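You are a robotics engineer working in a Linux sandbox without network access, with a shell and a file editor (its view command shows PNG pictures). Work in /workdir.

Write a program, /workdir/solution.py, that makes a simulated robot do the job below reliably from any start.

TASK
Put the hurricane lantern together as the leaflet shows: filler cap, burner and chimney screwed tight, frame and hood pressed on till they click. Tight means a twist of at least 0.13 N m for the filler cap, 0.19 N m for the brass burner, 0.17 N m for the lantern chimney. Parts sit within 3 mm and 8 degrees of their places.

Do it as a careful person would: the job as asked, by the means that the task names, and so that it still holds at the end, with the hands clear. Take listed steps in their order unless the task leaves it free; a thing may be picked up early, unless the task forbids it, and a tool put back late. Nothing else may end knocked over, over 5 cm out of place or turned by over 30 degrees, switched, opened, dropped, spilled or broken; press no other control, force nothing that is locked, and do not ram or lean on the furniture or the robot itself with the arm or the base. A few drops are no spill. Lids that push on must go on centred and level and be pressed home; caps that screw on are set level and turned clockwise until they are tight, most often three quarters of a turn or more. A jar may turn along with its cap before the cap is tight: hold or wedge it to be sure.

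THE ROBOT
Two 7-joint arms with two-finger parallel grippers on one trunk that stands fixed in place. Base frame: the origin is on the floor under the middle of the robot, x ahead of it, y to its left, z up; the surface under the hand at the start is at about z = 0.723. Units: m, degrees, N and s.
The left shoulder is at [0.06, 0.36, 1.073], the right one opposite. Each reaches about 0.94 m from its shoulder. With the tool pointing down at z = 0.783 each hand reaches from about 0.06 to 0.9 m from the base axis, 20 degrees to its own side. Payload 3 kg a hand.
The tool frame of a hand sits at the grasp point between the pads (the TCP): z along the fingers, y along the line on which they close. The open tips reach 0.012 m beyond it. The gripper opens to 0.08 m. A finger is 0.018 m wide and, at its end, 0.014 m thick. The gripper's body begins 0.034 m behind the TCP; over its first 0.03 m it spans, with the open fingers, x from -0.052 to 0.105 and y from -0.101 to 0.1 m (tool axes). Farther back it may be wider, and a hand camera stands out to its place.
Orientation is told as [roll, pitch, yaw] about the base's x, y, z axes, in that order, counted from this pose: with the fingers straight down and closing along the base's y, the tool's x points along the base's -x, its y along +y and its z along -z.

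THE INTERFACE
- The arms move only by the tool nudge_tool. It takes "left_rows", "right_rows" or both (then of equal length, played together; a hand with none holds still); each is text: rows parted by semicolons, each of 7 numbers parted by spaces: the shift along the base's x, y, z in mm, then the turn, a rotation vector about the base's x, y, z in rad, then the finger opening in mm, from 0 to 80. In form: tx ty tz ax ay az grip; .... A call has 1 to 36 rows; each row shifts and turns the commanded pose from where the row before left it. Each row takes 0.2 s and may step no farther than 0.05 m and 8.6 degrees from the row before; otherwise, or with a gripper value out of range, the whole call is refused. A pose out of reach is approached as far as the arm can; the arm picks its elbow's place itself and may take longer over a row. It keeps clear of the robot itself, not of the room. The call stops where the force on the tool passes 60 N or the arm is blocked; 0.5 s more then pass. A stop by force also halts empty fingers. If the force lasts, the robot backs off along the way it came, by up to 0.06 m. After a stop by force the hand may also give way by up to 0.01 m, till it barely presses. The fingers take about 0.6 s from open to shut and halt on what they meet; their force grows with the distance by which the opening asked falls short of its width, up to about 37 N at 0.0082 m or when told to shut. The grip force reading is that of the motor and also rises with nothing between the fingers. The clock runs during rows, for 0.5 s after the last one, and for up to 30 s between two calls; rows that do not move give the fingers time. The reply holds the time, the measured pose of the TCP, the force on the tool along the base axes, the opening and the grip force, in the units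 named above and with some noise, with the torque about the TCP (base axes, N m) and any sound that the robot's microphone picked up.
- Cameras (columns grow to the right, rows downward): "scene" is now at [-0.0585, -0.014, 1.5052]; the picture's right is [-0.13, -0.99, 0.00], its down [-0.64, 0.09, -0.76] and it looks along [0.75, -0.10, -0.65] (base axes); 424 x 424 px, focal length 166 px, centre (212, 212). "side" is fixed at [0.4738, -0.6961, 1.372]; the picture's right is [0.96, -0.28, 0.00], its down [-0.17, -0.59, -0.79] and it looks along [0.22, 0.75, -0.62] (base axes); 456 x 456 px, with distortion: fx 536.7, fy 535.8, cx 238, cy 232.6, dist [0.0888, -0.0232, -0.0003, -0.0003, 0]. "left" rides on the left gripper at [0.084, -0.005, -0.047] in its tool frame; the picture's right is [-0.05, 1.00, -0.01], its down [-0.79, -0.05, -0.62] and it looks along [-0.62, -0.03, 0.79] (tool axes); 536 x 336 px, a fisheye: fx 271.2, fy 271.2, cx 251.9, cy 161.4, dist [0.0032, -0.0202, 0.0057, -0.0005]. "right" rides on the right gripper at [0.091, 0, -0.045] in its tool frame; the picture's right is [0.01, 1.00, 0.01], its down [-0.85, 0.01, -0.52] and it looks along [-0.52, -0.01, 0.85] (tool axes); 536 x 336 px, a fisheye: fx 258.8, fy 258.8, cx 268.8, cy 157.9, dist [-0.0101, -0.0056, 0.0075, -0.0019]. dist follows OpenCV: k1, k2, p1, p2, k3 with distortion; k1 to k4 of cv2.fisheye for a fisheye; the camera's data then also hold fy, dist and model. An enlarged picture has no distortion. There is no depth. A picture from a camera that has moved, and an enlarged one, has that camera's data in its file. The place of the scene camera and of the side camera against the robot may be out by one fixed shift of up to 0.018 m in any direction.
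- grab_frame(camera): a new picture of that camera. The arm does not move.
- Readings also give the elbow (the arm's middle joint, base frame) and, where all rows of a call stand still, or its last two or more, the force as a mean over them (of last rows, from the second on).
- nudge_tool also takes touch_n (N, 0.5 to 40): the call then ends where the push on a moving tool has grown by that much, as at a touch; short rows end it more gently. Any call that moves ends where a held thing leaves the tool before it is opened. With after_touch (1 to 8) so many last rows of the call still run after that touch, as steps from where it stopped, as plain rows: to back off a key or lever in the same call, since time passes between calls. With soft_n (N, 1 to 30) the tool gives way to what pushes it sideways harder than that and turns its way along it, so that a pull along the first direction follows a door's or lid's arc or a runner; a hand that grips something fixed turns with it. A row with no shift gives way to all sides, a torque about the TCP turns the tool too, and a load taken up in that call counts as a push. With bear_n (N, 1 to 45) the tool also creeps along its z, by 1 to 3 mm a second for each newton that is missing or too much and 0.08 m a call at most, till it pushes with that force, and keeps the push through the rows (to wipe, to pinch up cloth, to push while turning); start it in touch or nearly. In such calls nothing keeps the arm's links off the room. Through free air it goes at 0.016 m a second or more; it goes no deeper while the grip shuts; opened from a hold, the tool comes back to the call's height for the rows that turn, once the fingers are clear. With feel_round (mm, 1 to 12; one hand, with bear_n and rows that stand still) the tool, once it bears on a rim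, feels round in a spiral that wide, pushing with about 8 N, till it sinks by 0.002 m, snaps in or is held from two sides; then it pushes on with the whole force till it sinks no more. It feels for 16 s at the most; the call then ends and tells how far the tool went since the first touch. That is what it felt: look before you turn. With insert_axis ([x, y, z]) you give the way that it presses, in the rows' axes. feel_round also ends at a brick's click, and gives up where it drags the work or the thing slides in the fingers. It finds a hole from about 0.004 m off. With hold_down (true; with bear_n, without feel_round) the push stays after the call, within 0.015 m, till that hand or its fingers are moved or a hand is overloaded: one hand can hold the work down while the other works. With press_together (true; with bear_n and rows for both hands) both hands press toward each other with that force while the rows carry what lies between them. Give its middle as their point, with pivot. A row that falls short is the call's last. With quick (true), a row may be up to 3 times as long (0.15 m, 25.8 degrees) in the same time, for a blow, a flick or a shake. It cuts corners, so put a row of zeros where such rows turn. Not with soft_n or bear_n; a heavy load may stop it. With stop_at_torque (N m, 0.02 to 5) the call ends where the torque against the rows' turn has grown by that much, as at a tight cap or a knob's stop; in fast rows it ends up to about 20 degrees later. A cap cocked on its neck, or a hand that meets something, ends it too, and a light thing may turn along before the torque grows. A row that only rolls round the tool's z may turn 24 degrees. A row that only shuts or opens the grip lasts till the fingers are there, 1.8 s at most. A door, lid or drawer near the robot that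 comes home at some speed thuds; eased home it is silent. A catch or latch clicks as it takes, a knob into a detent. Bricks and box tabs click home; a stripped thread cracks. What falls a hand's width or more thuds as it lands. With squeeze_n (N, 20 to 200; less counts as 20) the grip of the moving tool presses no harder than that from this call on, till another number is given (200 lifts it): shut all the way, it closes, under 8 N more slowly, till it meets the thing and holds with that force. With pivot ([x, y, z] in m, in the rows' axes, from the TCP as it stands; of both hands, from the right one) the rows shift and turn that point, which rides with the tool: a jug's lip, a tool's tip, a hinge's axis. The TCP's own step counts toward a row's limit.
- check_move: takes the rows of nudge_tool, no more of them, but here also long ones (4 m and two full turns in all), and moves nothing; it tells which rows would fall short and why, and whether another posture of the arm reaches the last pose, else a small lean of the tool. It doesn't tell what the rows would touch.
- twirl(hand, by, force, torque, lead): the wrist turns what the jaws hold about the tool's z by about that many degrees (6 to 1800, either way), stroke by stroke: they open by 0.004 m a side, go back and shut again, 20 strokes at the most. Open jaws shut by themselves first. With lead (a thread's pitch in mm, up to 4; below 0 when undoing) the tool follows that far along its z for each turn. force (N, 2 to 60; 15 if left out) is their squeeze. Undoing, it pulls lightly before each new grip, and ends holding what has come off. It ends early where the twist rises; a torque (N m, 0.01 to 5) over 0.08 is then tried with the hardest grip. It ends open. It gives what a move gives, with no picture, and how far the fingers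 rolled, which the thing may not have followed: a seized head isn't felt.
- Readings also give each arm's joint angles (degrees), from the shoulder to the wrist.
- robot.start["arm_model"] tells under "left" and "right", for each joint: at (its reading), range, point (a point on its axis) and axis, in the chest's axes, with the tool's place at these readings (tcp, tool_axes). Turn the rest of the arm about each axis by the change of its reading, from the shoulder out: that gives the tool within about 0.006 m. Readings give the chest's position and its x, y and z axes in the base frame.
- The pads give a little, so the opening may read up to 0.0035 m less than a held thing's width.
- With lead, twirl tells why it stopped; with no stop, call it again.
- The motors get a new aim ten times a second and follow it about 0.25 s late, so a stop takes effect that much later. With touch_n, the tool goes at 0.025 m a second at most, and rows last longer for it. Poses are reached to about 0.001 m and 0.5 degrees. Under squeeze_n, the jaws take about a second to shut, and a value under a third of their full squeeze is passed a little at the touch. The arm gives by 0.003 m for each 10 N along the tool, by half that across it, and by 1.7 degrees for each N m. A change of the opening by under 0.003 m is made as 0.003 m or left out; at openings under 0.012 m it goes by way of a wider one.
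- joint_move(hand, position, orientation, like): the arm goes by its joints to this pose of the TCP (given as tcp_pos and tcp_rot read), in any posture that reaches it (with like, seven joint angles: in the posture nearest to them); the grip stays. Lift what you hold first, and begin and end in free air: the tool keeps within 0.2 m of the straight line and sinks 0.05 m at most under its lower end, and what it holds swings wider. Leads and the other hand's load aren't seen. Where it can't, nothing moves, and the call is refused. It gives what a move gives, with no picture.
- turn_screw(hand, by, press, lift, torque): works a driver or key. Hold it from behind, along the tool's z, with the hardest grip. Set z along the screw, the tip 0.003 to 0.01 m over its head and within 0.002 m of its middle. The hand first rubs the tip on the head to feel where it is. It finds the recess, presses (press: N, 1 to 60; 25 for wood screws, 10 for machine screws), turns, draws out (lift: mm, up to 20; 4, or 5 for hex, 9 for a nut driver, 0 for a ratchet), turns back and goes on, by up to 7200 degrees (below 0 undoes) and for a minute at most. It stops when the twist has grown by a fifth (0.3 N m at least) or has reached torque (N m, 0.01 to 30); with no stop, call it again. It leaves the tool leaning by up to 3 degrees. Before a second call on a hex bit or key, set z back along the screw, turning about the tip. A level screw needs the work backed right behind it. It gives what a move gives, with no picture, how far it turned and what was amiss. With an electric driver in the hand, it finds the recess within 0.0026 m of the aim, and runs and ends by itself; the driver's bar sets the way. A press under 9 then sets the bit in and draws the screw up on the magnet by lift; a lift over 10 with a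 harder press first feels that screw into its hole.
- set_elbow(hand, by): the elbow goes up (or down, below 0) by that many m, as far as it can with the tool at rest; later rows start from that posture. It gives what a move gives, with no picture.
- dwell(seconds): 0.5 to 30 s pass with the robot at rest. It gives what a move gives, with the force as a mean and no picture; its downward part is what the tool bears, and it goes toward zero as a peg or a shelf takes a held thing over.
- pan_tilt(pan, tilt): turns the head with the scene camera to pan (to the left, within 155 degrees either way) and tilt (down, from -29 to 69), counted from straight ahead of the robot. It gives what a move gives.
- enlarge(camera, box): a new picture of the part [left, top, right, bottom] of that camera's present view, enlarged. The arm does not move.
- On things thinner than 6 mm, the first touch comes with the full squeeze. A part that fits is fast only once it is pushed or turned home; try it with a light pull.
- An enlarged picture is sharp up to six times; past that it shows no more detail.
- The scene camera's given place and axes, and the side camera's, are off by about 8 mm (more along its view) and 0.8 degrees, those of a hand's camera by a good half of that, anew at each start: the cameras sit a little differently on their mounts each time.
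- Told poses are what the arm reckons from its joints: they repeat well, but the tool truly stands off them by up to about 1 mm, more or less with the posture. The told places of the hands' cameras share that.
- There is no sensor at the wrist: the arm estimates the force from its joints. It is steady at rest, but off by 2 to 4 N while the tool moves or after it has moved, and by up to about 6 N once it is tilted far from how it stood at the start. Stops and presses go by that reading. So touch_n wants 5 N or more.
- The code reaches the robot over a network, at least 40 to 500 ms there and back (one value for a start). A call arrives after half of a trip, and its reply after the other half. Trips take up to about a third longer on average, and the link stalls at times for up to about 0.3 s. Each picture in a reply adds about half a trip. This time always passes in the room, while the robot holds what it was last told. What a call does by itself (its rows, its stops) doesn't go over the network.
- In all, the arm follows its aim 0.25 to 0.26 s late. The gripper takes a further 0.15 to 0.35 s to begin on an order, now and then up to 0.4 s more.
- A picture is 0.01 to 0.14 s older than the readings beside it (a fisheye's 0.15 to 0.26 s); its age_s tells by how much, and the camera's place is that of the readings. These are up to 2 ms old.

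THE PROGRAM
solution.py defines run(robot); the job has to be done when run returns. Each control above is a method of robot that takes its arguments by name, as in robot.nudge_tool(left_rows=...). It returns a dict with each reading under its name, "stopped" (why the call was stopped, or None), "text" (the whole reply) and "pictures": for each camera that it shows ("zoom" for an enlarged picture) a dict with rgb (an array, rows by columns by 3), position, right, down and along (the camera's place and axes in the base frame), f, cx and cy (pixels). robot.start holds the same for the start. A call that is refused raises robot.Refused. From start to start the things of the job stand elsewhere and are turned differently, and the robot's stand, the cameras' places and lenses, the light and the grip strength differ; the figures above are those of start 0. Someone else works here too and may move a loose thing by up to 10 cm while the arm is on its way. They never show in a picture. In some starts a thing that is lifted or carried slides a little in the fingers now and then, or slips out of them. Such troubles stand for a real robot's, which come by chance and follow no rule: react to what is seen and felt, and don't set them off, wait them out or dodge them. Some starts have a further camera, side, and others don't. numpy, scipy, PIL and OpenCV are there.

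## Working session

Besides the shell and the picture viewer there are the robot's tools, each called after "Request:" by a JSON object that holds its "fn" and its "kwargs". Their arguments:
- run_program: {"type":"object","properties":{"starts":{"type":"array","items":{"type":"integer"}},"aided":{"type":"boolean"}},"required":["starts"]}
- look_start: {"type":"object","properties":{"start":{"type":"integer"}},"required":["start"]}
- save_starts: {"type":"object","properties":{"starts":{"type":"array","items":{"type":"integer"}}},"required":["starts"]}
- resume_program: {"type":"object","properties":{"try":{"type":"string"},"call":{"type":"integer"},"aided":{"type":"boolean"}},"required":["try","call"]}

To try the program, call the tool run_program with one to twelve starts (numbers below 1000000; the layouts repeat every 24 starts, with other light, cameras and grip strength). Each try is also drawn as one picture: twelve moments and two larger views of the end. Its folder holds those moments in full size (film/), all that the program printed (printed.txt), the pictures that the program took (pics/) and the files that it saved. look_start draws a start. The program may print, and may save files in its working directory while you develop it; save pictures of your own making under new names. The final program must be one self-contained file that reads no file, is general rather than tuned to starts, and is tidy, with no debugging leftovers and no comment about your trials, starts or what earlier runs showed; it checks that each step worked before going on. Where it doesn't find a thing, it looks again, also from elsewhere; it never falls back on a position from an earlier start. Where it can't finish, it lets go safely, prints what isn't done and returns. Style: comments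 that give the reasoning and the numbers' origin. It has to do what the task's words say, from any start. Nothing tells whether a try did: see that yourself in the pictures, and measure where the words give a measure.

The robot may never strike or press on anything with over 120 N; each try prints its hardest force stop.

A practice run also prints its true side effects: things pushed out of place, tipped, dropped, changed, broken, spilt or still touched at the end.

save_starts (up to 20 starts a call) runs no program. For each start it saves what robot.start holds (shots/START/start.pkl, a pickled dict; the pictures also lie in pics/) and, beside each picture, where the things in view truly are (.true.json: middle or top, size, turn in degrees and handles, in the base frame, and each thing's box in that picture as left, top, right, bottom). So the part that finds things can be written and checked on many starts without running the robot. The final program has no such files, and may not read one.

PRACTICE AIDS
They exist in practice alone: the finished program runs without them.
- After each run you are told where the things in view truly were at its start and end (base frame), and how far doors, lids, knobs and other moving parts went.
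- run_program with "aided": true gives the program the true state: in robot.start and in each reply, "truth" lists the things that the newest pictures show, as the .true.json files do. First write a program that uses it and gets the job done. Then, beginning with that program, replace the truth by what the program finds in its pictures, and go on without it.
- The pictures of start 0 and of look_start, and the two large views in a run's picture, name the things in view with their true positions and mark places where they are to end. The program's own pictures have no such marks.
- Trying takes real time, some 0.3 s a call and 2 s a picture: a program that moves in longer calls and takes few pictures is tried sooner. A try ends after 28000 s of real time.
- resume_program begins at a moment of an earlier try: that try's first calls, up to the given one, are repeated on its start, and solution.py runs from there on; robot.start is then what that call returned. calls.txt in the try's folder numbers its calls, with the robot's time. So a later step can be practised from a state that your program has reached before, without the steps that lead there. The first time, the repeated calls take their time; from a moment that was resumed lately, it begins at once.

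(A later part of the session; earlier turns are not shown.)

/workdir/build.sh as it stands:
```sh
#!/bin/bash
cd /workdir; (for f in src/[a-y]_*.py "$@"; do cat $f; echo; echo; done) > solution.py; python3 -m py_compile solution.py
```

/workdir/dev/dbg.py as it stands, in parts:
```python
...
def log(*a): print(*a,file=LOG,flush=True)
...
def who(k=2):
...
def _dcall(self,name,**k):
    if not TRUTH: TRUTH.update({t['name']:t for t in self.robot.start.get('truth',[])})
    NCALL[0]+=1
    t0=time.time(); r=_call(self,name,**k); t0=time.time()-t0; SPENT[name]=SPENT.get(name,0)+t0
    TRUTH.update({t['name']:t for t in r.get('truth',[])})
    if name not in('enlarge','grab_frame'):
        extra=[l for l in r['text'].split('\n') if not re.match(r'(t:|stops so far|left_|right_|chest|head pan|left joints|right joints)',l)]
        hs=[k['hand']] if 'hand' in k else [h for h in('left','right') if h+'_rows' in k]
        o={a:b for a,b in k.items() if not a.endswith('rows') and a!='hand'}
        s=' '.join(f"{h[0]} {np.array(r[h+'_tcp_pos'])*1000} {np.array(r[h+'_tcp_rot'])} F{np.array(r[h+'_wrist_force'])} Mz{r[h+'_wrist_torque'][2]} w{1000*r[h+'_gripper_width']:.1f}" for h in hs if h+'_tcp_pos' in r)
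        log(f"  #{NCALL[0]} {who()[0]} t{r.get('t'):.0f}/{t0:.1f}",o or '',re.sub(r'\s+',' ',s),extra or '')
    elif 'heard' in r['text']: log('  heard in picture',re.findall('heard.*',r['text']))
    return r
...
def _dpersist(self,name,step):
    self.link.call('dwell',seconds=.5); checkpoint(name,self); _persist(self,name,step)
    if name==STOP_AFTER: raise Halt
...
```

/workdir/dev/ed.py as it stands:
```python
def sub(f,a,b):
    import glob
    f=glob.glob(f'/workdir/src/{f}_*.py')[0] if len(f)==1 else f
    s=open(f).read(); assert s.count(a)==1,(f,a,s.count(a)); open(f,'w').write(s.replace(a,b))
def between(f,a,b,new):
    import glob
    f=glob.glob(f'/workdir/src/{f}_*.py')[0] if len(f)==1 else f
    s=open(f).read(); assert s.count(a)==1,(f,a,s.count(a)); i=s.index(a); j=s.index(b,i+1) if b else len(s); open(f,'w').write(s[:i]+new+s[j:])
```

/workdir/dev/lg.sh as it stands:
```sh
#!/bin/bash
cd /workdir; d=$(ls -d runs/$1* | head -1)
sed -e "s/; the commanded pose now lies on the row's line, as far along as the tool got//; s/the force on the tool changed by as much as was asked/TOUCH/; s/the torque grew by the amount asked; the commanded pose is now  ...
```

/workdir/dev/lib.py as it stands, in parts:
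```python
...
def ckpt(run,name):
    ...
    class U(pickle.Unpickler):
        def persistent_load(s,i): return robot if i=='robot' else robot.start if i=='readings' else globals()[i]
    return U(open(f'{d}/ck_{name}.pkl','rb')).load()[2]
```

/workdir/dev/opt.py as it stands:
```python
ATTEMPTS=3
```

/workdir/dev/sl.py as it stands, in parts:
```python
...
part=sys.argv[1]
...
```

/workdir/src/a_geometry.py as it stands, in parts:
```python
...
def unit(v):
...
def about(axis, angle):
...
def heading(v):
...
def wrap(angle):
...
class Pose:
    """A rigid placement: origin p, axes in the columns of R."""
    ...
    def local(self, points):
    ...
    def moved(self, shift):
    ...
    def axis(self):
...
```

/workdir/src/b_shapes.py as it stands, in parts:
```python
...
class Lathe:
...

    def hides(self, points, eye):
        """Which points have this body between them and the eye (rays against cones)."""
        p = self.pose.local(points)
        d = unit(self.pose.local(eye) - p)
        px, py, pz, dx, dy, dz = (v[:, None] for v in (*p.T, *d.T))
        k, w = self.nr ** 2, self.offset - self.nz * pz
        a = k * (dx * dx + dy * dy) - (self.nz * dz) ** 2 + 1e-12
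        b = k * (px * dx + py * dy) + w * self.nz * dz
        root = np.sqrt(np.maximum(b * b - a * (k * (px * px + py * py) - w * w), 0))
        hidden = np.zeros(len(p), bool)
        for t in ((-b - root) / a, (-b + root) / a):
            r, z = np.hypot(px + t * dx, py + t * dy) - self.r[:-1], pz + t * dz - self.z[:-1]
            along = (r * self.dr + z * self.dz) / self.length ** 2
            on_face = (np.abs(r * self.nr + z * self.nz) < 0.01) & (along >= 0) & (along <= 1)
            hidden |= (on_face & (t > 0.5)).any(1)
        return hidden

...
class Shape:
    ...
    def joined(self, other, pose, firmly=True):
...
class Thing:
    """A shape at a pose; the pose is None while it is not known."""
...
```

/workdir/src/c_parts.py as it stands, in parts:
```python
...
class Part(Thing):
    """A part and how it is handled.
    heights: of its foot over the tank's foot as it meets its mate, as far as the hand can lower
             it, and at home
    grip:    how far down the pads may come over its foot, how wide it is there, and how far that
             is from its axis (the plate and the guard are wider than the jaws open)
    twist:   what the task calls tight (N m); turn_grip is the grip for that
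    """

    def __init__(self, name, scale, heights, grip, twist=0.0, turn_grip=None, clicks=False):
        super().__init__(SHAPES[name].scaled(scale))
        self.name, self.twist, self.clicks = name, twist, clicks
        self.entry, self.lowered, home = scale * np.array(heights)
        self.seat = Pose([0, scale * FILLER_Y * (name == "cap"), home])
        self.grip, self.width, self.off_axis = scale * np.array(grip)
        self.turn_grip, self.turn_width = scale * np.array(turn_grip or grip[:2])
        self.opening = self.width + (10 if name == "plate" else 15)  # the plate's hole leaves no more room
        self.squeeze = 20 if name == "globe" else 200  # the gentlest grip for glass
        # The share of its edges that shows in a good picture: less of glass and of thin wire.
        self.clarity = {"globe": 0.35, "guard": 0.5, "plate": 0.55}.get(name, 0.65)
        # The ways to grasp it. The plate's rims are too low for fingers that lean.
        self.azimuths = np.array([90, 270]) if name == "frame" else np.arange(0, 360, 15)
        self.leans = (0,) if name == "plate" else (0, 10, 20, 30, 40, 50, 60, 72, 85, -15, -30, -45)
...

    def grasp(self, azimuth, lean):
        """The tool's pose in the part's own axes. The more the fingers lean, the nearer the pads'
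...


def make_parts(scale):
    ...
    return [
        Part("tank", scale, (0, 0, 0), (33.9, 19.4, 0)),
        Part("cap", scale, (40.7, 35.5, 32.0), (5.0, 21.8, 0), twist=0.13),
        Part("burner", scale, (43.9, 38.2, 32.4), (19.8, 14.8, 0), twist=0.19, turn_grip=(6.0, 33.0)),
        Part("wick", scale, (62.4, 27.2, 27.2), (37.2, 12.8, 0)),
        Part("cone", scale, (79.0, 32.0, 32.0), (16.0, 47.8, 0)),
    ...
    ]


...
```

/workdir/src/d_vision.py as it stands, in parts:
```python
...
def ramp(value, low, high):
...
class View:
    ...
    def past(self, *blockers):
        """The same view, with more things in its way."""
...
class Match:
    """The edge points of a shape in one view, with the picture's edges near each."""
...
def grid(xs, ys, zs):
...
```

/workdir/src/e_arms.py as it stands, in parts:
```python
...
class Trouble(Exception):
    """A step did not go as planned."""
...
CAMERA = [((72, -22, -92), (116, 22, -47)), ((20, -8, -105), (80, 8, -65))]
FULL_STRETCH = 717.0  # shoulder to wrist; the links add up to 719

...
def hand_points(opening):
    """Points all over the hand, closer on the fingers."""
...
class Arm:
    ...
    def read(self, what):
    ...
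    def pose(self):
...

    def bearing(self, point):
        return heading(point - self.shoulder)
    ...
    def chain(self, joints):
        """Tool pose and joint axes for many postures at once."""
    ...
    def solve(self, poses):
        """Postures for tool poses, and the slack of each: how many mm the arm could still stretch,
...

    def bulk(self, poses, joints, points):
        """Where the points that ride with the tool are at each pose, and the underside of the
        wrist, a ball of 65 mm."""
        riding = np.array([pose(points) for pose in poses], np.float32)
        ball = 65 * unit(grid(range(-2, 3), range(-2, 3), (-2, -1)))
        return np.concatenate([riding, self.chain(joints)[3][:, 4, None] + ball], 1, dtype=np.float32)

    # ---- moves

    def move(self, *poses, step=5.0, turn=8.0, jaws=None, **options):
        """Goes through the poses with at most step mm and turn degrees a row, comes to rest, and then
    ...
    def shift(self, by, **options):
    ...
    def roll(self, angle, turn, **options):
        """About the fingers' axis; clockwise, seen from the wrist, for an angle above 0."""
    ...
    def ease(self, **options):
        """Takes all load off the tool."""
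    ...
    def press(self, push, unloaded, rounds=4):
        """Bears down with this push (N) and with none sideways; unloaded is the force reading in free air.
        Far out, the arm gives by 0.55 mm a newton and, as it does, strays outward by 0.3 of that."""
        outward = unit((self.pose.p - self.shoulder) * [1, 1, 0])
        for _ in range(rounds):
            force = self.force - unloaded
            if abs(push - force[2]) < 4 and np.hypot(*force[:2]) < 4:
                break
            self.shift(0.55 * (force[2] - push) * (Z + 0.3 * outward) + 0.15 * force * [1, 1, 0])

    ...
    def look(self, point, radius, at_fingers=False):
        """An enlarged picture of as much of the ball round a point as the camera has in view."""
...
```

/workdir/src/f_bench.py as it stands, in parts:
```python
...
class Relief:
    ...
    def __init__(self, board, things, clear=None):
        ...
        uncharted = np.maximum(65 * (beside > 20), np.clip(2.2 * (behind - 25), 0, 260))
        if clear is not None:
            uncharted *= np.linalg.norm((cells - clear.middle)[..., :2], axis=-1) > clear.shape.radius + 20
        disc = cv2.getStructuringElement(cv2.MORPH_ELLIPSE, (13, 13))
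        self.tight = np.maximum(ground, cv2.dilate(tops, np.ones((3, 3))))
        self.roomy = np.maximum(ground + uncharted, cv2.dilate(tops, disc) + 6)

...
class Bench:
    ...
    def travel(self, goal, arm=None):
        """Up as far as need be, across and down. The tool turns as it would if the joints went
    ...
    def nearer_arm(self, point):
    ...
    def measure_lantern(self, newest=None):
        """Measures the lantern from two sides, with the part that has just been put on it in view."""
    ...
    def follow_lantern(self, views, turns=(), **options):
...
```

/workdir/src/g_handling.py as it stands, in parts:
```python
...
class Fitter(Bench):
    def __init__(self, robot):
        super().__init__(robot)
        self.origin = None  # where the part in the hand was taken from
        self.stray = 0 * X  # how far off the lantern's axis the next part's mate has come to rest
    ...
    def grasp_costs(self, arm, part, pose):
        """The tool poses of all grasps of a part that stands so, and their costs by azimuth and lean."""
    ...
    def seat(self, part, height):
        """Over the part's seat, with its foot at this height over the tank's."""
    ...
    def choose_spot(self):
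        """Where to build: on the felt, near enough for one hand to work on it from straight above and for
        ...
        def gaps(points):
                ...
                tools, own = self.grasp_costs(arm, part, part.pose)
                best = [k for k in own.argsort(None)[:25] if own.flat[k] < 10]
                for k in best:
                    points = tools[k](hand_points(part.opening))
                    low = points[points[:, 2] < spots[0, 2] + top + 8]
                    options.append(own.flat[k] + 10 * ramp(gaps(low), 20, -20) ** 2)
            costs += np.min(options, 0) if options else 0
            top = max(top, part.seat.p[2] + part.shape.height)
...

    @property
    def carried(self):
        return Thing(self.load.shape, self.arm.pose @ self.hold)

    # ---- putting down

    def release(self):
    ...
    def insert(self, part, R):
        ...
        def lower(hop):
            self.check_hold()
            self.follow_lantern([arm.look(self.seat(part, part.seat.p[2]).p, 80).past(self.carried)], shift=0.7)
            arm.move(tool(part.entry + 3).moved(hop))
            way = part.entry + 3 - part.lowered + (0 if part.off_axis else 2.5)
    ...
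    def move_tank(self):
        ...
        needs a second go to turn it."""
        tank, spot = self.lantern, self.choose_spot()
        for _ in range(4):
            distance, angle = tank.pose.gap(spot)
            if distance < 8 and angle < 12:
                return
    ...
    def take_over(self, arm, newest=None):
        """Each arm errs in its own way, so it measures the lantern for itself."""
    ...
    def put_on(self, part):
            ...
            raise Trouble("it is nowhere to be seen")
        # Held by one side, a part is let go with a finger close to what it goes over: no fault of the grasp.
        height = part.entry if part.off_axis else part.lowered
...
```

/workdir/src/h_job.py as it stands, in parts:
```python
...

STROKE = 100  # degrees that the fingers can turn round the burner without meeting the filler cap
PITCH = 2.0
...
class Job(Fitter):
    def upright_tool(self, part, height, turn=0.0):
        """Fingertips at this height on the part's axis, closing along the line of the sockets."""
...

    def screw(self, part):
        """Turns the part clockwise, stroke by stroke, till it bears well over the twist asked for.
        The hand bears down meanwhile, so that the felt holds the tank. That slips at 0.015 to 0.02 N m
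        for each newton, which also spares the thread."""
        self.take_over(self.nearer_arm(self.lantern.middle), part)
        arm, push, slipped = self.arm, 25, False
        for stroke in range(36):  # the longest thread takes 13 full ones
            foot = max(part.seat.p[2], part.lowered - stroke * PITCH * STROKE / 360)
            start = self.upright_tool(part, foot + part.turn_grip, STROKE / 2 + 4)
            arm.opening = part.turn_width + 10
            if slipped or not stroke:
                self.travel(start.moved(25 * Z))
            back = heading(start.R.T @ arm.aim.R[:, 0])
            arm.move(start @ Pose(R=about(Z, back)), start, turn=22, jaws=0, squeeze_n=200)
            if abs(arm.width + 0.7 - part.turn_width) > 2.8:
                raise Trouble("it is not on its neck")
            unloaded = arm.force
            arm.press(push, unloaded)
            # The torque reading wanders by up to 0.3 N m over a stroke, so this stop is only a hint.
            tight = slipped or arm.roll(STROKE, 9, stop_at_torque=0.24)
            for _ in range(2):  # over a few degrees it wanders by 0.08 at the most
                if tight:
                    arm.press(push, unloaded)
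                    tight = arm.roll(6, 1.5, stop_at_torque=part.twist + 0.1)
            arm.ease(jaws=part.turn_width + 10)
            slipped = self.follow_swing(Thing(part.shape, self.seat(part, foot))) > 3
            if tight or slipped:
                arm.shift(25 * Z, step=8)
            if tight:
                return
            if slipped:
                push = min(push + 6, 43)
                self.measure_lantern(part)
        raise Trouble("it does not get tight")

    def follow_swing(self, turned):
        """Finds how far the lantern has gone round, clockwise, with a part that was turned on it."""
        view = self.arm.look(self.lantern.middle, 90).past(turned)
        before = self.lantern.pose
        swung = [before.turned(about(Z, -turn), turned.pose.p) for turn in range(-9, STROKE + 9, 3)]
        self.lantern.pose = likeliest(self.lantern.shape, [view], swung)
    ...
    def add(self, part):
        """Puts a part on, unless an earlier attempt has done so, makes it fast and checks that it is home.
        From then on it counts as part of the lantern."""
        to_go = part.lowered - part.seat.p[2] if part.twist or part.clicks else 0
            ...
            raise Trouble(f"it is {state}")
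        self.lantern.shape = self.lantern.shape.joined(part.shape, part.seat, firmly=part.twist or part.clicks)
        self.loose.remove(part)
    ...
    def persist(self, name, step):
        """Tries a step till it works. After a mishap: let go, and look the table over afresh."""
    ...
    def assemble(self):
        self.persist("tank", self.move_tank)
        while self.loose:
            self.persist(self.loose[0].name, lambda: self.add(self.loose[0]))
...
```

```bash
cd /workdir/dev && cat > n1.py <<'EOF'
from lib import *
import subprocess,collections
D=collections.defaultdict(list)
for d in sorted(glob.glob('../runs/02[56]_*')):
    run=d.split('/')[-1]
    if run in('026_start12','026_start7','026_start22','025_start22'): continue
    L=subprocess.run(['./lg.sh',run],capture_output=True,text=True).stdout
    prev={}
    for l in L.split('\n'):
        m=re.match(r' #(\d+) (\w+) \S+ (\w) \[(.*?)\] \[(.*?)\] F\[(.*?)\] Mz(\S+) w(\S+) ?(.*)',l)
        if not m: continue
        e=(m[2],np.array(m[4].split(),float),np.array(m[5].split(),float),np.array(m[6].split(),float),float(m[7]),float(m[8]),m[9])
        p=prev.get(m[3]); prev[m[3]]=e
        if p is None: continue
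        dist=np.linalg.norm(e[1]-p[1]); ang=abs(wrap(e[2][2]-p[2][2])); dM=e[4]-p[4]
        if e[0]=='roll':
            if 'TORQUE' in e[6]: key='rollT '+('short' if ang<6.5 else 'long')
            else: key='roll %d'%(6 if ang<10 else 100)
        elif e[0]=='press': key='press after '+p[0]
        elif e[0] in('pick','release','travel','lower'): key='free d%d a%d'%(np.digitize(dist,[1,5,15,30,100]),np.digitize(ang,[2,30]))
        else: key=e[0]
        D[key].append((dM,e[3][2]-p[3][2]))
for k in sorted(D): a=np.array(D[k]); print('%-22s n%4d mean %.3f sd %.3f max %.2f  Fz sd %.1f'%(k,len(a),a[:,0].mean(),a[:,0].std(),abs(a[:,0]).max(),a[:,1].std()))
print(np.sort(np.array(D['roll 6'])[:,0])); print(np.sort(np.array(D['rollT short'])[:,0]))
EOF
python3 n1.py
```

```text
ease                   n 501 mean -0.010 sd 0.065 max 0.30  Fz sd 9.4
free d0 a0             n 220 mean -0.006 sd 0.039 max 0.24  Fz sd 1.1
free d0 a1             n   1 mean 0.020 sd 0.000 max 0.02  Fz sd 0.0
free d0 a2             n   8 mean 0.051 sd 0.107 max 0.19  Fz sd 0.9
free d1 a0             n  94 mean 0.010 sd 0.071 max 0.32  Fz sd 1.2
free d1 a1             n   2 mean -0.015 sd 0.145 max 0.16  Fz sd 1.0
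free d1 a2             n 112 mean 0.018 sd 0.108 max 0.25  Fz sd 1.4
free d2 a0             n 189 mean 0.009 sd 0.092 max 0.31  Fz sd 2.2
free d2 a2             n  88 mean 0.023 sd 0.105 max 0.28  Fz sd 1.1
free d3 a0             n 300 mean -0.060 sd 0.122 max 0.40  Fz sd 1.4
free d3 a2             n  58 mean -0.002 sd 0.090 max 0.30  Fz sd 1.0
free d4 a0             n  56 mean 0.045 sd 0.119 max 0.32  Fz sd 1.7
free d4 a1             n 130 mean 0.033 sd 0.095 max 0.30  Fz sd 1.2
free d4 a2             n 170 mean 0.011 sd 0.107 max 0.46  Fz sd 1.1
free d5 a0             n 144 mean 0.010 sd 0.107 max 0.33  Fz sd 1.1
free d5 a1             n 163 mean 0.036 sd 0.116 max 0.34  Fz sd 1.2
free d5 a2             n 241 mean 0.019 sd 0.120 max 0.49  Fz sd 1.1
insert                 n  36 mean -0.039 sd 0.072 max 0.17  Fz sd 1.3
let_go                 n  27 mean -0.044 sd 0.110 max 0.34  Fz sd 2.5
press after press      n 221 mean 0.002 sd 0.029 max 0.16  Fz sd 2.2
press after press_home n  15 mean -0.006 sd 0.032 max 0.07  Fz sd 1.1
press after roll       n 129 mean -0.002 sd 0.032 max 0.09  Fz sd 2.7
press after screw      n 362 mean -0.001 sd 0.030 max 0.13  Fz sd 3.7
press_home             n  50 mean -0.010 sd 0.112 max 0.30  Fz sd 15.3
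roll 100               n 342 mean -0.016 sd 0.096 max 0.30  Fz sd 1.6
roll 6                 n 149 mean 0.010 sd 0.079 max 0.31  Fz sd 0.8
rollT long             n  96 mean 0.092 sd 0.111 max 0.37  Fz sd 3.8
rollT short            n  65 mean 0.013 sd 0.095 max 0.23  Fz sd 3.5
screw                  n 398 mean -0.014 sd 0.100 max 0.36  Fz sd 1.1
set_down               n  17 mean 0.031 sd 0.096 max 0.22  Fz sd 2.4
[-0.31 -0.22 -0.16 -0.15 -0.11 -0.11 -0.1  -0.1  -0.1  -0.09 -0.09 -0.08 -0.07 -0.07 -0.07 -0.06 -0.06 -0.06 -0.05 -0.05 -0.05 -0.04 -0.04 -0.04 -0.04 -0.04 -0.03 -0.03
 -0.03 -0.03 -0.03 -0.03 -0.03 -0.02 -0.02 -0.02 -0.02 -0.01 -0.01 -0.01 -0.01 -0.01 -0.01 -0.01 -0.01 -0.01 -0.01 -0.01 -0.01 -0.01 -0.01 -0.01 -0.01 -0.01 -0.01  0.
  0.    0.    0.    0.    0.    0.    0.    0.    0.    0.    0.    0.    0.    0.    0.    0.    0.    0.    0.    0.    0.    0.    0.    0.    0.    0.    0.    0.
  0.    0.    0.    0.    0.01  0.01  0.01  0.01  0.01  0.01  0.01  0.01  0.01  0.01  0.01  0.01  0.01  0.01  0.01  0.01  0.01  0.01  0.01  0.02  0.02  0.02  0.02  0.02
  0.03  0.03  0.03  0.04  0.04  0.05  0.05  0.05  0.05  0.06  0.06  0.06  0.06  0.07  0.08  0.08  0.08  0.08  0.08  0.09  0.12  0.12  0.13  0.13  0.13  0.13  0.13  0.15
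  0.15  0.17  0.17  0.2   0.21  0.23  0.24  0.24  0.26]
[-0.22 -0.18 -0.14 -0.11 -0.11 -0.11 -0.11 -0.1  -0.09 -0.08 -0.08 -0.07 -0.06 -0.06 -0.06 -0.05 -0.05 -0.04 -0.03 -0.03 -0.03 -0.03 -0.03 -0.02 -0.02 -0.02 -0.02 -0.02
 -0.02 -0.01  0.    0.    0.01  0.01  0.01  0.02  0.02  0.02  0.02  0.03  0.04  0.04  0.04  0.05  0.05  0.06  0.06  0.07  0.07  0.07  0.08  0.08  0.09  0.1   0.1   0.1
  0.11  0.12  0.14  0.17  0.18  0.2   0.21  0.23  0.23]
```

```bash
cd /workdir/dev && for d in ../runs/02[56]_*; do ./sum.sh $(basename $d) | grep "^frame" | cut -c1-40; done; cat > q1.py <<'EOF'
from lib import *
for run in sys.argv[1:]:
    j=ckpt(run,'frame'); p=j.loose[0]; print(run,p.pose.p,'axis',p.pose.axis,'tank',j.lantern.pose.p,heading(j.lantern.pose.R[:,0])); print(p.leans)
    for a in j.arms:
        print(a.name); print(j.grasp_costs(a,p,p.pose)[1].round(1)); print(j.grasp_costs(a,p,j.seat(p,p.lowered))[1].round(1))
EOF
python3 q1.py 026_start11 026_start12
```

```text
frame #431: r-45v #463 press[heard: snap
frame #465: r-45vvvvvvvvvvvvvvvv !!press
frame #408: r40v #435 press[heard: snap]
frame #439: r20v #470 press[heard: snap]
frame #416: r40v #444 press[heard: snap]
frame #381: r50v #409 press[heard: snap]
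frame #342: r72v !!insert the lantern is
frame #438: !!plan no hand can get at it
frame #410: r40v #441 press[heard: snap]
frame #372: l40v #401 press[heard: snap]
frame #348: r50v #378 press[heard: snap]
frame #398: r50v #425 press[heard: snap]
frame #374: r20v #402 press[heard: snap]
026_start11 [631.81 -86.21 726.17] axis [ 0.91 -0.31  0.27] tank [750.89 162.06 721.54] -78.16302956285503
(0, 10, 20, 30, 40, 50, 60, 72, 85, -15, -30, -45)
left
[[inf inf inf inf inf inf inf inf inf inf inf inf]
 [inf inf inf inf inf inf inf inf inf inf inf inf]]
[[0.  0.2 0.4 0.5 0.7 1.2 2.6 3.6 inf 0.3 inf inf]
 [1.4 1.5 1.9 inf inf inf inf inf inf 1.6 1.9 2.1]]
right
[[inf inf inf inf inf inf inf inf inf inf inf inf]
 [inf inf inf inf inf inf 3.2 1.3 0.5 inf inf inf]]
[[inf inf inf 0.7 0.7 0.9 1.1 4.1 inf inf inf inf]
 [inf inf inf inf inf inf inf inf inf inf 2.1 2.2]]
026_start12 [ 663.98 -106.88  731.22] axis [0.54 0.8  0.27] tank [682.79 107.58 727.11] 168.61672370374495
(0, 10, 20, 30, 40, 50, 60, 72, 85, -15, -30, -45)
left
[[  inf   inf   inf   inf   inf   inf   inf   inf   inf   inf   inf 756.9]
 [  inf   inf   inf   inf 759.9 756.4 753.7   1.4   0.7   inf   inf   inf]]
[[0.4 0.5 0.7 0.9 1.  1.2 1.4 1.6 1.9 0.6 0.9 1.1]
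 [1.4 3.1 inf inf inf inf inf inf inf 0.9 1.1 1.3]]
right
[[inf inf inf inf inf inf inf inf inf inf inf inf]
 [inf inf inf inf inf inf inf 1.  0.2 inf inf inf]]
[[inf inf inf inf inf inf inf inf inf inf inf inf]
 [0.1 0.3 0.4 0.6 0.8 0.9 1.1 1.5 inf inf inf inf]]
```

```bash
cd /workdir/dev && ./lg.sh 026_start11 | sed -n '/CHECKPOINT frame/,/>> survey/p' | grep -v "travel" | cut -c1-150 | head -24; ./lg.sh 026_start12 | sed -n '/CHECKPOINT frame/,$p' | grep "fit check_hold\|fit lower\|fit pick\|fit locate" | cut -c1-150 | head -8; python3 ov.py 026_start11 "^36[0-9] (check_hold|lower)" 420
```

```text
CHECKPOINT frame call 342
>> plan frame (1059s)
<< plan right lean 60
>> locate frame (1059s)
 fit locate frame [631.9 -87. 725.] d [0.1 -0.8 -1.1] tilt 74.7 yaw 71.3 sup 0.66 err[-0.4 -0.6 22.8] t75
>> plan frame (1065s)
<< plan right lean 72
>> pick frame (1066s)
 fit pick frame [630.9 -86.4 725.8] d [-1. 0.6 0.8] tilt 74.8 yaw 71.2 sup 0.63 err[-1.3 0. 24.] t75
 #349 pick t784/1.1 r [739.2 -122.7 802.6] [0.2 2.6 -18.7] F[0.1 1.5 -1.3] Mz0.03 w50.4 
 #350 pick t788/2.1 r [739.5 -122.7 762.9] [0.2 2.6 -18.7] F[-0.5 0.1 -1.] Mz-0.1 w50.4 
 #351 pick t790/3.7 r [738.9 -122.7 763.1] [0.3 2.6 -18.7] F[-0.6 -0.2 -0.9] Mz-0.04 w35.9 
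 #352 pick t792/3.3 r [739.1 -122.8 782.6] [0.3 2.5 -18.7] F[-0.1 0.8 -3.5] Mz-0.14 w35.9 
 fit check_hold frame [630.6 -86.6 745.1] d [-0.7 -0.5 -0.] tilt 74.6 yaw 71.3 sup 0.61 err[-1.7 -0. 24.3] t75
 fit check_hold frame [630.3 -86.7 744.8] d [-1. -0.6 -0.4] tilt 74.3 yaw 71.4 sup 0.62 err[-2. -0.1 23.9] t75
>> insert frame (1080s)
 fit check_hold frame [751.5 161.4 777.7] d [0.3 -0.1 -0.] tilt 0.1 yaw 102.1 sup 0.59 err[-0.4 -0.7 -1.3] t0
 fit check_hold frame [751.5 161.4 777.7] d [0.3 -0.1 -0.] tilt 0.1 yaw 102.1 sup 0.59 err[-0.4 -0.6 -1.3] t0
 fit lower tank [750.9 162.1 721.5] d [0. 0. 0.] tilt 0.0 yaw -78.2 sup 0.00 err[-0.1 -0.9 -0.5] t0
!! TROUBLE insert the lantern is not where it was seen T:frame [752, 162, 836] y102 t0 z[779, 893]
>> let_go (1091s)
 #357 let_go t803/1.9 r [746.5 160.4 908.2] [1.2 -71.8 11.] F[-0.9 -1. -1.3] Mz0.13 w35.9 
>> set_down (1093s)
 #359 set_down t812/4.0 r [741. -123.2 763.] [0.3 2.9 -19.1] F[-1.7 -0.8 3.6] Mz0.1 w35.9 
 fit locate frame [664.5 -106.6 729.5] d [0.5 0.3 -1.7] tilt 74.5 yaw 145.0 sup 0.57 err[0.4 -0.5 24.5] t74
 fit locate frame [664.3 -107. 730.] d [0.9 0.8 -0.7] tilt 74.1 yaw 145.4 sup 0.70 err[-0.1 -0.9 25.7] t74
 fit pick frame [664. -107.3 730.3] d [-0.3 -0.3 0.3] tilt 74.0 yaw 145.5 sup 0.65 err[-0.4 -1.2 26.1] t74
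 fit check_hold frame [662.3 -106.6 749.8] d [-0.1 -0. 0.2] tilt 73.9 yaw 144.9 sup 0.59 err[-0.8 -0.7 24.8] t74
 fit check_hold frame [663.7 -107.8 748.9] d [1.2 -1.3 -0.7] tilt 73.3 yaw 145.9 sup 0.61 err[-0.3 -1.6 24.5] t74
 fit check_hold frame [680. 109.5 788.4] d [-0.3 -0.5 0.2] tilt 0.7 yaw -10.8 sup 0.53 err[0.5 -0.9 -0.] t1
 fit check_hold frame [679.6 109.7 788.6] d [-0.7 -0.3 0.5] tilt 0.7 yaw -10.6 sup 0.53 err[0.3 -0.9 0.1] t1
 fit lower tank [682.6 107.9 728.3] d [0. 0. 0.] tilt 0.0 yaw 168.7 sup 0.00 err[-0.4 -1.1 0.3] t0
0Traceback (most recent call last):
  File "/workdir/dev/ov.py", line 15, in <module>
    mont(ims[:20],'a.png',min(len(ims),max(1,1700//size)),size=size,labels=lab)
    ~~~~^^^^^^^^^^^^^^^^^^^^^^^^^^^^^^^^^^^^^^^^^^^^^^^^^^^^^^^^^^^^^^^^^^^^^^^
  File "/workdir/dev/mont.py", line 5, in mont
    H=max(i.shape[0] for i in ims);W=max(i.shape[1] for i in ims)
ValueError: max() iterable argument is empty
```

View /workdir/view/a.png

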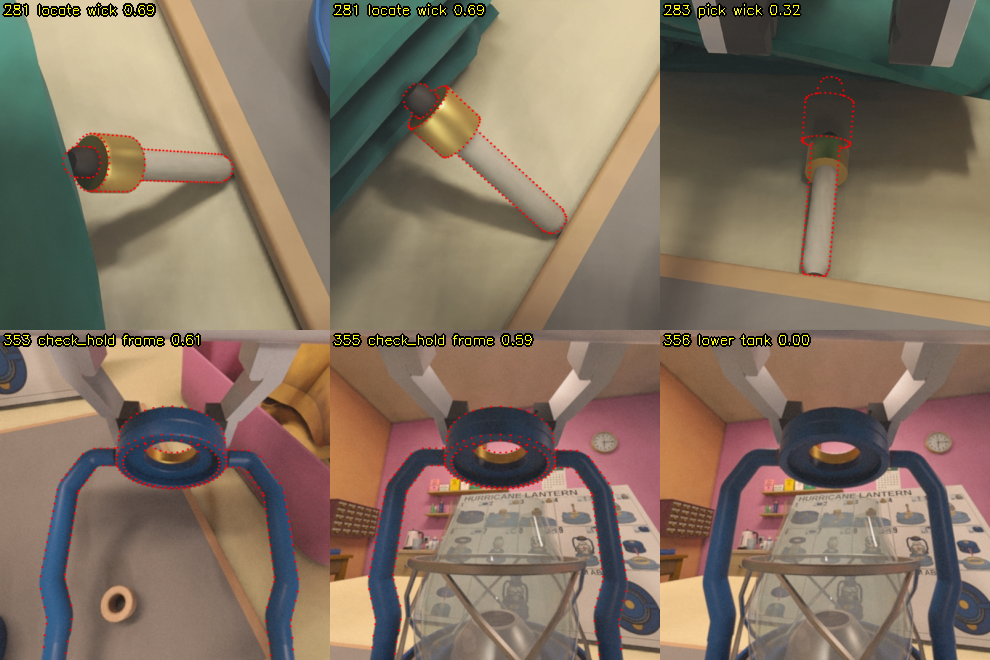

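```bash
cd /workdir/dev
python3 - <<'EOF'
from ed import *
between('h','    def screw(self, part):','    def follow_swing','''    def screw(self, part):
        """Turns the part clockwise, stroke by stroke, till it bears more than the twist asked for.
        The hand bears down meanwhile, so that the felt holds the tank. That slips at 0.015 to 0.02 N m
        for each newton, which also spares the thread; but from 23 N on the pads may slide down."""
        self.take_over(self.nearer_arm(self.lantern.middle), part)
        arm, push, margin, gave = self.arm, 19, 0.11, False
        lowest = self.upright_tool(part, part.seat.p[2] + 2.5).p[2]
        for stroke in range(40):  # the longest thread takes 14 full ones
            foot = max(part.seat.p[2], part.lowered - stroke * PITCH * STROKE / 360)
            start = self.upright_tool(part, foot + part.turn_grip, STROKE / 2)
            arm.opening = part.turn_width + 10
            if gave or not stroke:
                self.travel(start.moved(25 * Z))
            arm.move(start @ Pose(R=about(Z, arm.rolled(start))), start, turn=22, jaws=0, squeeze_n=200)
            if abs(arm.width + 0.7 - part.turn_width) > 2.8:
                raise Trouble("it is not on its neck")
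            unloaded = arm.force
            for _ in range(3):  # in a short, slow roll the torque reading seldom wanders by over 0.03 N m
                arm.press(push, unloaded)
                tight = arm.roll(8, 1.6, stop_at_torque=part.twist + margin)
                if not tight:
                    break
            if not (tight or gave):  # over a whole stroke it wanders by 0.1 and more, so this stop proves nothing
                arm.roll(STROKE - arm.rolled(start), 9, stop_at_torque=0.22)
            rubbed = arm.pose.p[2] < lowest  # fingertips that have slid onto the lantern feign a tight thread
            arm.ease(jaws=part.turn_width + 10)
            swung = self.follow_swing(Thing(part.shape, self.seat(part, foot))) > 3
            gave = rubbed or swung
            if tight or gave:
                arm.shift(25 * Z, step=8)
            if tight and not rubbed:
                return
            if rubbed:
                push = max(push - 4, 11)
            elif swung:
                push, margin = min(push + 3, 34), max(margin - 0.02, 0.04)
            if gave:
                self.measure_lantern(part)
        raise Trouble("it does not get tight")

''')
sub('h','STROKE = 100 ','STROKE = 106 ')
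sub('e','''    def bearing(self, point):''','''    def rolled(self, start):
        return heading(start.R.T @ self.aim.R[:, 0])

    def bearing(self, point):''')
sub('e','''        outward = unit((self.pose.p - self.shoulder) * [1, 1, 0])
        for _ in range(rounds):
            force = self.force - unloaded
            if abs(push - force[2]) < 4 and np.hypot(*force[:2]) < 4:
                break
''','''        outward, level = unit((self.pose.p - self.shoulder) * [1, 1, 0]), self.pose.p[2]
        for _ in range(rounds):
            force = self.force - unloaded
            if (abs(push - force[2]) < 3 and np.hypot(*force[:2]) < 4) or self.pose.p[2] < level - 1:
                break
''')
sub('e','''Bears down with this push (N) and with none sideways; unloaded is the force reading in free air.
        Far out,''','''Bears down with this push (N) and with none sideways, or till something gives way.
        unloaded is the force reading in free air.
        Far out,''')
sub('c','(5.0, 21.8, 0), twist','(6.0, 21.8, 0), twist')
sub('c','turn_grip=(6.0, 33.0)','turn_grip=(8.0, 33.0)')

# the forearm
between('e','    def bulk(self','    # ---- moves','''    def bulk(self, poses, joints, points):
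        """Where the points that ride with the tool are at each pose, and the forearm's underside."""
        _, _, axes, pivots = self.chain(joints)
        wrist, back = pivots[:, 4], -axes[:, 4] * np.sign(self.axes[4] @ (self.pivots[4] - self.pivots[3]))
        dome = unit(grid(range(-3, 4), range(-3, 4), (-3, -1)))
        balls = [(wrist + behind * back - aside * axes[:, 5])[:, None] + radius * dome
                 for behind, aside, radius in FOREARM]
        return np.concatenate([[pose(points) for pose in poses], *balls], 1, dtype=np.float32)

''')
sub('e','''FULL_STRETCH =''','''# Balls that cover the forearm, which passes the wrist on one side: how far behind it, how far aside, radius.
FOREARM = [(0, 0, 65), (0, 80, 60), (80, 75, 60), (160, 45, 65), (240, 5, 70)]
FULL_STRETCH =''')
sub('g','''                best = [k for k in own.argsort(None)[:25] if own.flat[k] < 10]
                for k in best:
                    points = tools[k](hand_points(part.opening))
                    low = points[points[:, 2] < spots[0, 2] + top + 8]
                    options.append(own.flat[k] + 10 * ramp(gaps(low), 20, -20) ** 2)
''','''                best = own.argsort(None)[:25]
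                tools = [tools[k] for k in best]
                for cost, points in zip(own.flat[best], arm.bulk(tools, arm.solve(tools)[0], hand_points(part.opening))):
                    if cost < 10:
                        options.append(cost + 10 * ramp(gaps(points[points[:, 2] < spots[0, 2] + top + 8]), 20, -20) ** 2)
''')

# the tank is brought back after the cap and the burner
sub('g','''        tank, spot = self.lantern, self.choose_spot()
''','''        self.spot = self.spot or self.choose_spot()
        tank, spot = self.lantern, self.spot
''')
sub('g','distance < 8 and angle < 12','distance < 12 and angle < 18')
sub('g','''        self.origin = None  #''','''        self.spot = None  # where the lantern is to be built
        self.origin = None  #''')
between('h','''        self.lantern.shape = self.lantern.shape.joined(part''','    def persist','''        self.adopt(part)

    def adopt(self, part):
        """From now on the part counts as part of the lantern."""
        lantern = self.lantern
        lantern.shape = lantern.shape.joined(part.shape, part.seat, firmly=part.twist or part.clicks)
        self.loose.remove(part)
        self.stray = lantern.pose.local(part.middle) * [1, 1, 0] * (part.name in ("cone", "plate", "globe"))
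        if part.name == "cap":  # it leaves no room for a finger on its side of the neck
            lantern.azimuths = lantern.azimuths[abs(wrap(2 * lantern.azimuths)) > 60]
        if part.name == "burner":  # it covers the neck, so the tank is now carried by its tube
            lantern.grip, lantern.width = part.seat.p[2] + part.grip, part.width

''')
sub('h',''' makes it fast and checks that it is home.
        From then on it counts as part of the lantern."""''',''' makes it fast and checks that it is home."""''')
between('h','        while self.loose:','\n\ndef run','''        for part in list(self.loose):
            self.persist(part.name, lambda: self.add(part))
            if part.name in ("cap", "burner"):  # the tank may have swung round with these
                self.persist("tank", self.move_tank)
''')

# too little of the lantern in view
sub('g','''            self.follow_lantern([arm.look(self.seat(part, part.seat.p[2]).p, 80).past(self.carried)], shift=0.7)
''','''            view = arm.look(self.seat(part, part.seat.p[2]).p, 80).past(self.carried)
            if len(Match(view, self.lantern.shape, self.lantern.pose, 1.0, 0).points) > 40:  # a level hand sees past it
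                self.follow_lantern([view], shift=0.7)
''')

# a propped wick
sub('c','''    def grasp(self, azimuth, lean):''','''    @property
    def propped(self):
        """Neither standing nor lying, it must have its top end against something."""
        return 30 < self.pose.tilt < 70

    def grasp(self, azimuth, lean):''')
sub('f','''        if clear is not None:
            uncharted *= np.linalg.norm((cells - clear.middle)[..., :2], axis=-1) > clear.shape.radius + 20
        disc = cv2.getStructuringElement(cv2.MORPH_ELLIPSE, (13, 13))
        self.tight = np.maximum(ground, cv2.dilate(tops, np.ones((3, 3))))
''','''        prop = 0
        if clear is not None:
            offsets = (cells - clear.middle)[..., :2]
            prop = uncharted * clear.propped * (offsets @ unit(clear.pose.axis[:2]) > 0.6 * clear.shape.extent)
            uncharted = uncharted * (np.linalg.norm(offsets, axis=-1) > clear.shape.radius + 20)
        disc = cv2.getStructuringElement(cv2.MORPH_ELLIPSE, (13, 13))
        self.tight = np.maximum(ground + prop, cv2.dilate(tops, np.ones((3, 3))))
''')
sub('g','''        # Held by one side, a part''','''        if part.name == "wick" and part.propped:  # its head is out of reach: held by its stem, it falls the last bit
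            part.grip, part.width = 0.35 * part.shape.height, 1.15 * part.shape.radius
            part.lowered = part.entry + 4 - part.grip
        # Held by one side, a part''')
EOF
cd .. && sed -i "s/^    self.link.call('dwell',seconds=.5); checkpoint(name,self)/    self.link.call('dwell',seconds=.5); checkpoint(name+(str(len(self.loose)) if name=='tank' and self.loose else ''),self)/" dev/dbg.py && ./build.sh && cd dev && cat > q2.py <<'EOF'
from lib import *
j=ckpt('026_start13','wick'); p=j.loose[0]; print(p.pose.p,p.pose.tilt,p.pose.axis,p.leans)
p.pose.R=about(Z, heading(p.pose.axis) + 90) @ about(X, p.pose.tilt)
p.grip, p.width = 0.35 * p.shape.height, 1.15 * p.shape.radius; p.lowered = p.entry + 4 - p.grip
p.leans=(30,40,50,60,72,85,-45,-60,-72)
a=j.arms[0]; c=j.grasp_costs(a,p,p.pose)[1]
for az,row in zip(p.azimuths,c):
    if row.min()<400: print(az,row.round(0))
print(j.grasp_costs(a,p,j.seat(p,p.lowered))[1].min(0).round(1))
EOF
python3 q2.py
```

```text
[767.22 428.06 722.95] 55.302169673546366 [-0.09  0.82  0.57] (0, 10, 20, 30, 40, 50, 60, 72, 85, -15, -30, -45)
90 [ inf  inf  inf  inf  inf  inf 793.  90.  17.]
270 [805. 796. 608.  90.  18.  inf  inf  inf  inf]
[  0.6   0.8   1.    1.2 375.  757.9   1.3   1.7   2. ]
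```

```bash
cd /workdir/dev && python3 - <<'EOF'
from ed import *
sub('c','''    @property
    def propped(self):
        """Neither standing nor lying, it must have its top end against something."""
        return 30 < self.pose.tilt < 70

''','')
sub('b','''    def hides(self, points, eye):
        return ~self.shape''','''    @property
    def propped(self):
        """Neither standing nor lying, it must have its top end against something."""
        return 30 < self.pose.tilt < 68

    def hides(self, points, eye):
        return ~self.shape''')
sub('c','85, -15, -30, -45)','85, -15, -30, -45, -60, -72)')
sub('c','twist=0.0, turn_grip=None, clicks=False):','twist=0.0, turn_grip=None, stem_grip=None, clicks=False):')
sub('c','''        self.opening = self.width''','''        self.stem_grip = stem_grip and tuple(scale * np.array(stem_grip))
        self.opening = self.width''')
sub('c','''turn_grip is the grip for that
''','''turn_grip is the grip for that
    stem_grip: a grip that keeps away from its top end, with how far the hand can then lower it
''')
sub('c','(37.2, 12.8, 0)),','(37.2, 12.8, 0), stem_grip=(18.0, 7.4, 48.4)),')
between('g','''        if part.name == "wick" and part.propped''','        # Held by one side','''        if part.propped and part.stem_grip:
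            part.grip, part.width, part.lowered = part.stem_grip
''')
EOF
python3 - <<'EOF'
import re
s=open('/workdir/dev/t4.py').read()
print(open('/workdir/dev/t1.py').read())
EOF
(python3 t4.py 24 25 26 27 28 29 30 31 > /tmp/a1 2>&1 & python3 t4.py 32 33 34 35 36 37 38 39 > /tmp/a2 2>&1 & python3 t4.py 40 41 42 43 44 45 46 47 > /tmp/a3 2>&1; wait; cat /tmp/a1 /tmp/a2 /tmp/a3); nproc; free -g
```

```text
from lib import *
CAL=pickle.load(open('/workdir/dev/cal.pkl','rb'))
def setup(k,cal=True):
    c=CAL[k]; S=load(c['dir']); M={h:Mount() for h in('left','right')}
    V=[mkview(s,M[s['cam']]) for s in S if s['tag'][:4]=='surv']
    for h in M:
        if cal: M[h].error=c[h].copy()
        M[h].tint=np.median([chroma(v.rgb[::8,::8]) for v in V if v.mount is M[h]],(0,1,2))
    return c,S,M,V,S[-1]['truth']
class FakeRobot:
    def __init__(s,k): s.start=pickle.load(open(f'/workdir/shots/{k%24}/start.pkl','rb'))
def board(b,V,scale):
    rim, stands = make_board(scale)
    floor = b.lantern.pose.p + grid(np.arange(-130, 100, 5), np.arange(-200, 200, 5), [0])
    poses = search(rim, V, floor, [about(Z, turn) for turn in np.arange(-15, 16, 1.5)], slack=4, count=1)
    found = fit(rim, V, poses[0], blurs=(3, 2, 1), shift=(10, 10, 0.01), tilt=0.01)
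    b.board, b.stands = Thing(rim, found.pose), Thing(stands, found.pose); return found
if __name__=='__main__':
  for k in map(int,sys.argv[1:]):
    c,S,M,V,T=setup(k,False); b=Bench(FakeRobot(k)); t0=time.time(); b.find_lantern(V)
    print(k,'tank err',b.lantern.pose.p-c['T'][0],'%.1fs'%(time.time()-t0),end=' ')
    c,S,M,V,T=setup(k); b.lantern,*b.loose=make_parts(c['scale']); b.lantern.pose=Pose(*c['T']); t0=time.time()
    F=board(b,V,c['scale']); print('board',F.pose.p,'%.1f sup %.2f %.1fs'%(heading(F.pose.R[:,0]),F.support,time.time()-t0))
    import lib; rec={}; g0=b.guesses; cur=[]
    def gs(part,views):
        for l,P in g0(part,views):
            rec.setdefault(part.name,[]).append([]); cur[:]=[part,l]; yield l,P
    def spy(*a,**kw):
        F=fit(*a,**kw); p,l=cur; rec[p.name][-1].append((l*F.support/p.clarity,np.linalg.norm(F.pose(p.shape.middle)-np.array(T[p.name]['centre'])*1000))); return F
    b.guesses=gs; lib.fit=spy; t0=time.time(); b.find_parts(V); o=[]; lib.fit=fit
    for p in b.loose:
        e=np.linalg.norm((p.middle-np.array(T[p.name]['centre'])*1000)) if p.pose else 999
        o.append('%s%s %.0f %s'%('!!!' if e>(14 if p.name=='frame' else 5) else '',p.name[:4],e,'/'.join('%.0f(%.0f)'%(100*max([m for m,d in r if d<25],default=0),100*max([m for m,d in r if d>=25],default=0)) for r in rec[p.name])))
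    print('    ',' | '.join(o),'%.0fs'%(time.time()-t0),flush=True)
    pickle.dump(dict(scale=c['scale'],tank=c['T'],board=(F.pose.p,F.pose.R),parts={p.name:p.pose and (p.pose.p,p.pose.R) for p in b.loose}),open(f'/workdir/dev/found_{k}.pkl','wb'))

24 spot [702.  14.] d [729, 743] gap 20 5s | tank l l20 y5>-104 c0.0+0.0 | wick l l40 y0>-59 c1.6+0.3 | frame r l40 y103>1 c0.0+0.0 16s
25 spot [741.   4.] d [768, 772] gap 18 5s | tank l l0 y22>-75 c0.0+0.0 | frame r l50 y29>0 c0.0+0.0 16s
26 spot [689.  -7.] d [728, 721] gap 29 5s | tank r l10 y10>30 c0.0+0.0 | frame r l40 y-63>-0 c0.0+0.0 16s
27 spot [723.  72.] d [723, 791] gap 22 6s | tank l l0 y-23>-10 c0.0+0.0 | frame r l-60 y15>-175 c1.3+0.2 16s
28 spot [694.   5.] d [727, 732] gap 20 5s | tank l l10 y-27>-30 c0.0+0.0 | wick l l10 y-90>-60 c2.4+0.5 | frame r l60 y69>0 c0.4+0.9 17s
29 spot [753. 100.] d [740, 832] gap 21 5s | tank l l0 y-40>-8 c0.0+0.0 | frame r l60 y78>7 c0.0+0.0 17s
30 spot [749.  73.] d [746, 814] gap 21 5s | tank l l0 y17>-70 c0.0+0.0 | frame r l10 y41>5 c0.0+0.1 14s
31 spot [719. 141.] d [694, 828] gap 25 3s | tank l l10 y2>-51 c0.0+0.0 | frame r l60 y-12>9 c0.0+0.0 9s
32 spot [694.  80.] d [694, 772] gap 43 5s | tank l l10 y-23>-10 c0.0+0.0 | frame r l50 y2>5 c0.0+0.0 14s
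33 spot [689.  62.] d [696, 757] gap 15 4s | tank r l10 y36>34 c0.0+0.0 | frame r l30 y143>4 c0.0+0.0 14s
34 spot [716.  54.] d [724, 776] gap 39 4s | tank r l10 y-37>124 c0.4+0.1 | tank r l0 y19>49 c0.0+0.0 | wick l l30 y-15>-26 c2.0+0.3 | frame r l-72 y32>-176 c2.1+2.0 14s
35 spot [725. 166.] d [692, 848] gap 22 4s | tank l l0 y-40>-4 c0.2+0.0 | frame r l72 y-19>11 c1.3+2.7 13s
36 spot [728. 167.] d [696, 852] gap 24 4s | tank l l0 y6>-34 c0.0+0.0 | frame r l72 y57>11 c0.0+2.1 13s
37 spot [762. 169.] d [728, 879] gap 27 4s | tank l l10 y-48>56 c0.1+0.0 | !!!!wick | frame r l72 y-0>11 c0.0+2.4 13s
38 spot [749. 101.] d [736, 829] gap 23 4s | tank l l0 y-85>37 c0.1+0.0 | frame r l60 y-100>7 c3.0+0.0 14s
39 spot [698. 149.] d [673, 816] gap 43 5s | tank l l0 y24>-50 c0.0+0.0 | frame r l60 y-2>10 c0.0+0.0 14s
40 spot [717.  92.] d [710, 797] gap 27 5s | tank l l0 y12>-54 c0.0+0.0 | frame r l50 y-29>6 c0.0+0.0 15s
41 spot [741. 160.] d [710, 857] gap 20 5s | tank l l0 y-10>-5 c0.0+0.0 | frame r l72 y96>10 c0.3+2.9 15s
42 spot [702.  71.] d [704, 773] gap 26 5s | tank l l10 y-31>-25 c0.0+0.0 | frame r l50 y14>5 c0.0+0.0 16s
43 spot [711. 240.] d [662, 885] gap 24 6s | tank l l0 y31>-59 c0.0+0.0 | frame r l50 y111>16 c0.0+0.0 16s
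44 spot [738.  70.] d [737, 803] gap 30 5s | tank l l0 y-67>20 c0.0+0.0 | frame r l30 y90>5 c0.0+0.0 16s
45 spot [692. 115.] d [678, 791] gap 24 5s | tank l l0 y-21>-22 c0.1+0.0 | frame r l50 y51>8 c0.0+0.0 16s
46 spot [682. 159.] d [654, 811] gap 23 5s | tank l l0 y69>-94 c0.0+0.0 | frame l l40 y-153>11 c0.2+0.0 15s
47 spot [730. 156.] d [700, 846] gap 26 3s | tank l l0 y72>-110 c0.0+0.0 | frame r l60 y106>10 c0.5+0.0 9s
2
               total        used        free      shared  buff/cache   available
Mem:               3           0           2           0           0           3
Swap:              0           0           0
```

```bash
cd /workdir && python3 - <<'EOF'
s=open('dev/dbg.py').read()
s=s.replace("""        log(f"  #{NCALL[0]} {who()[0]}""","""        with open('joints.pkl','ab') as f: [pickle.dump((NCALL[0],who()[0],h,r[h+'_tcp_pos'],r[h+'_tcp_rot'],r[h+'_joint angles']),f) for h in hs if h+'_tcp_pos' in r]
        log(f"  #{NCALL[0]} {who()[0]}""")
s=s.replace("(t:|stops so far|","(t:|stops so far|hardest press|")
open('dev/dbg.py','w').write(s)
EOF
./build.sh dev/dbg.py dev/opt.py; df -h /workdir | tail -1; du -sh runs
```

```text
/dev/vda        252G  4.6G   77G   6% /
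3.1G	runs
```

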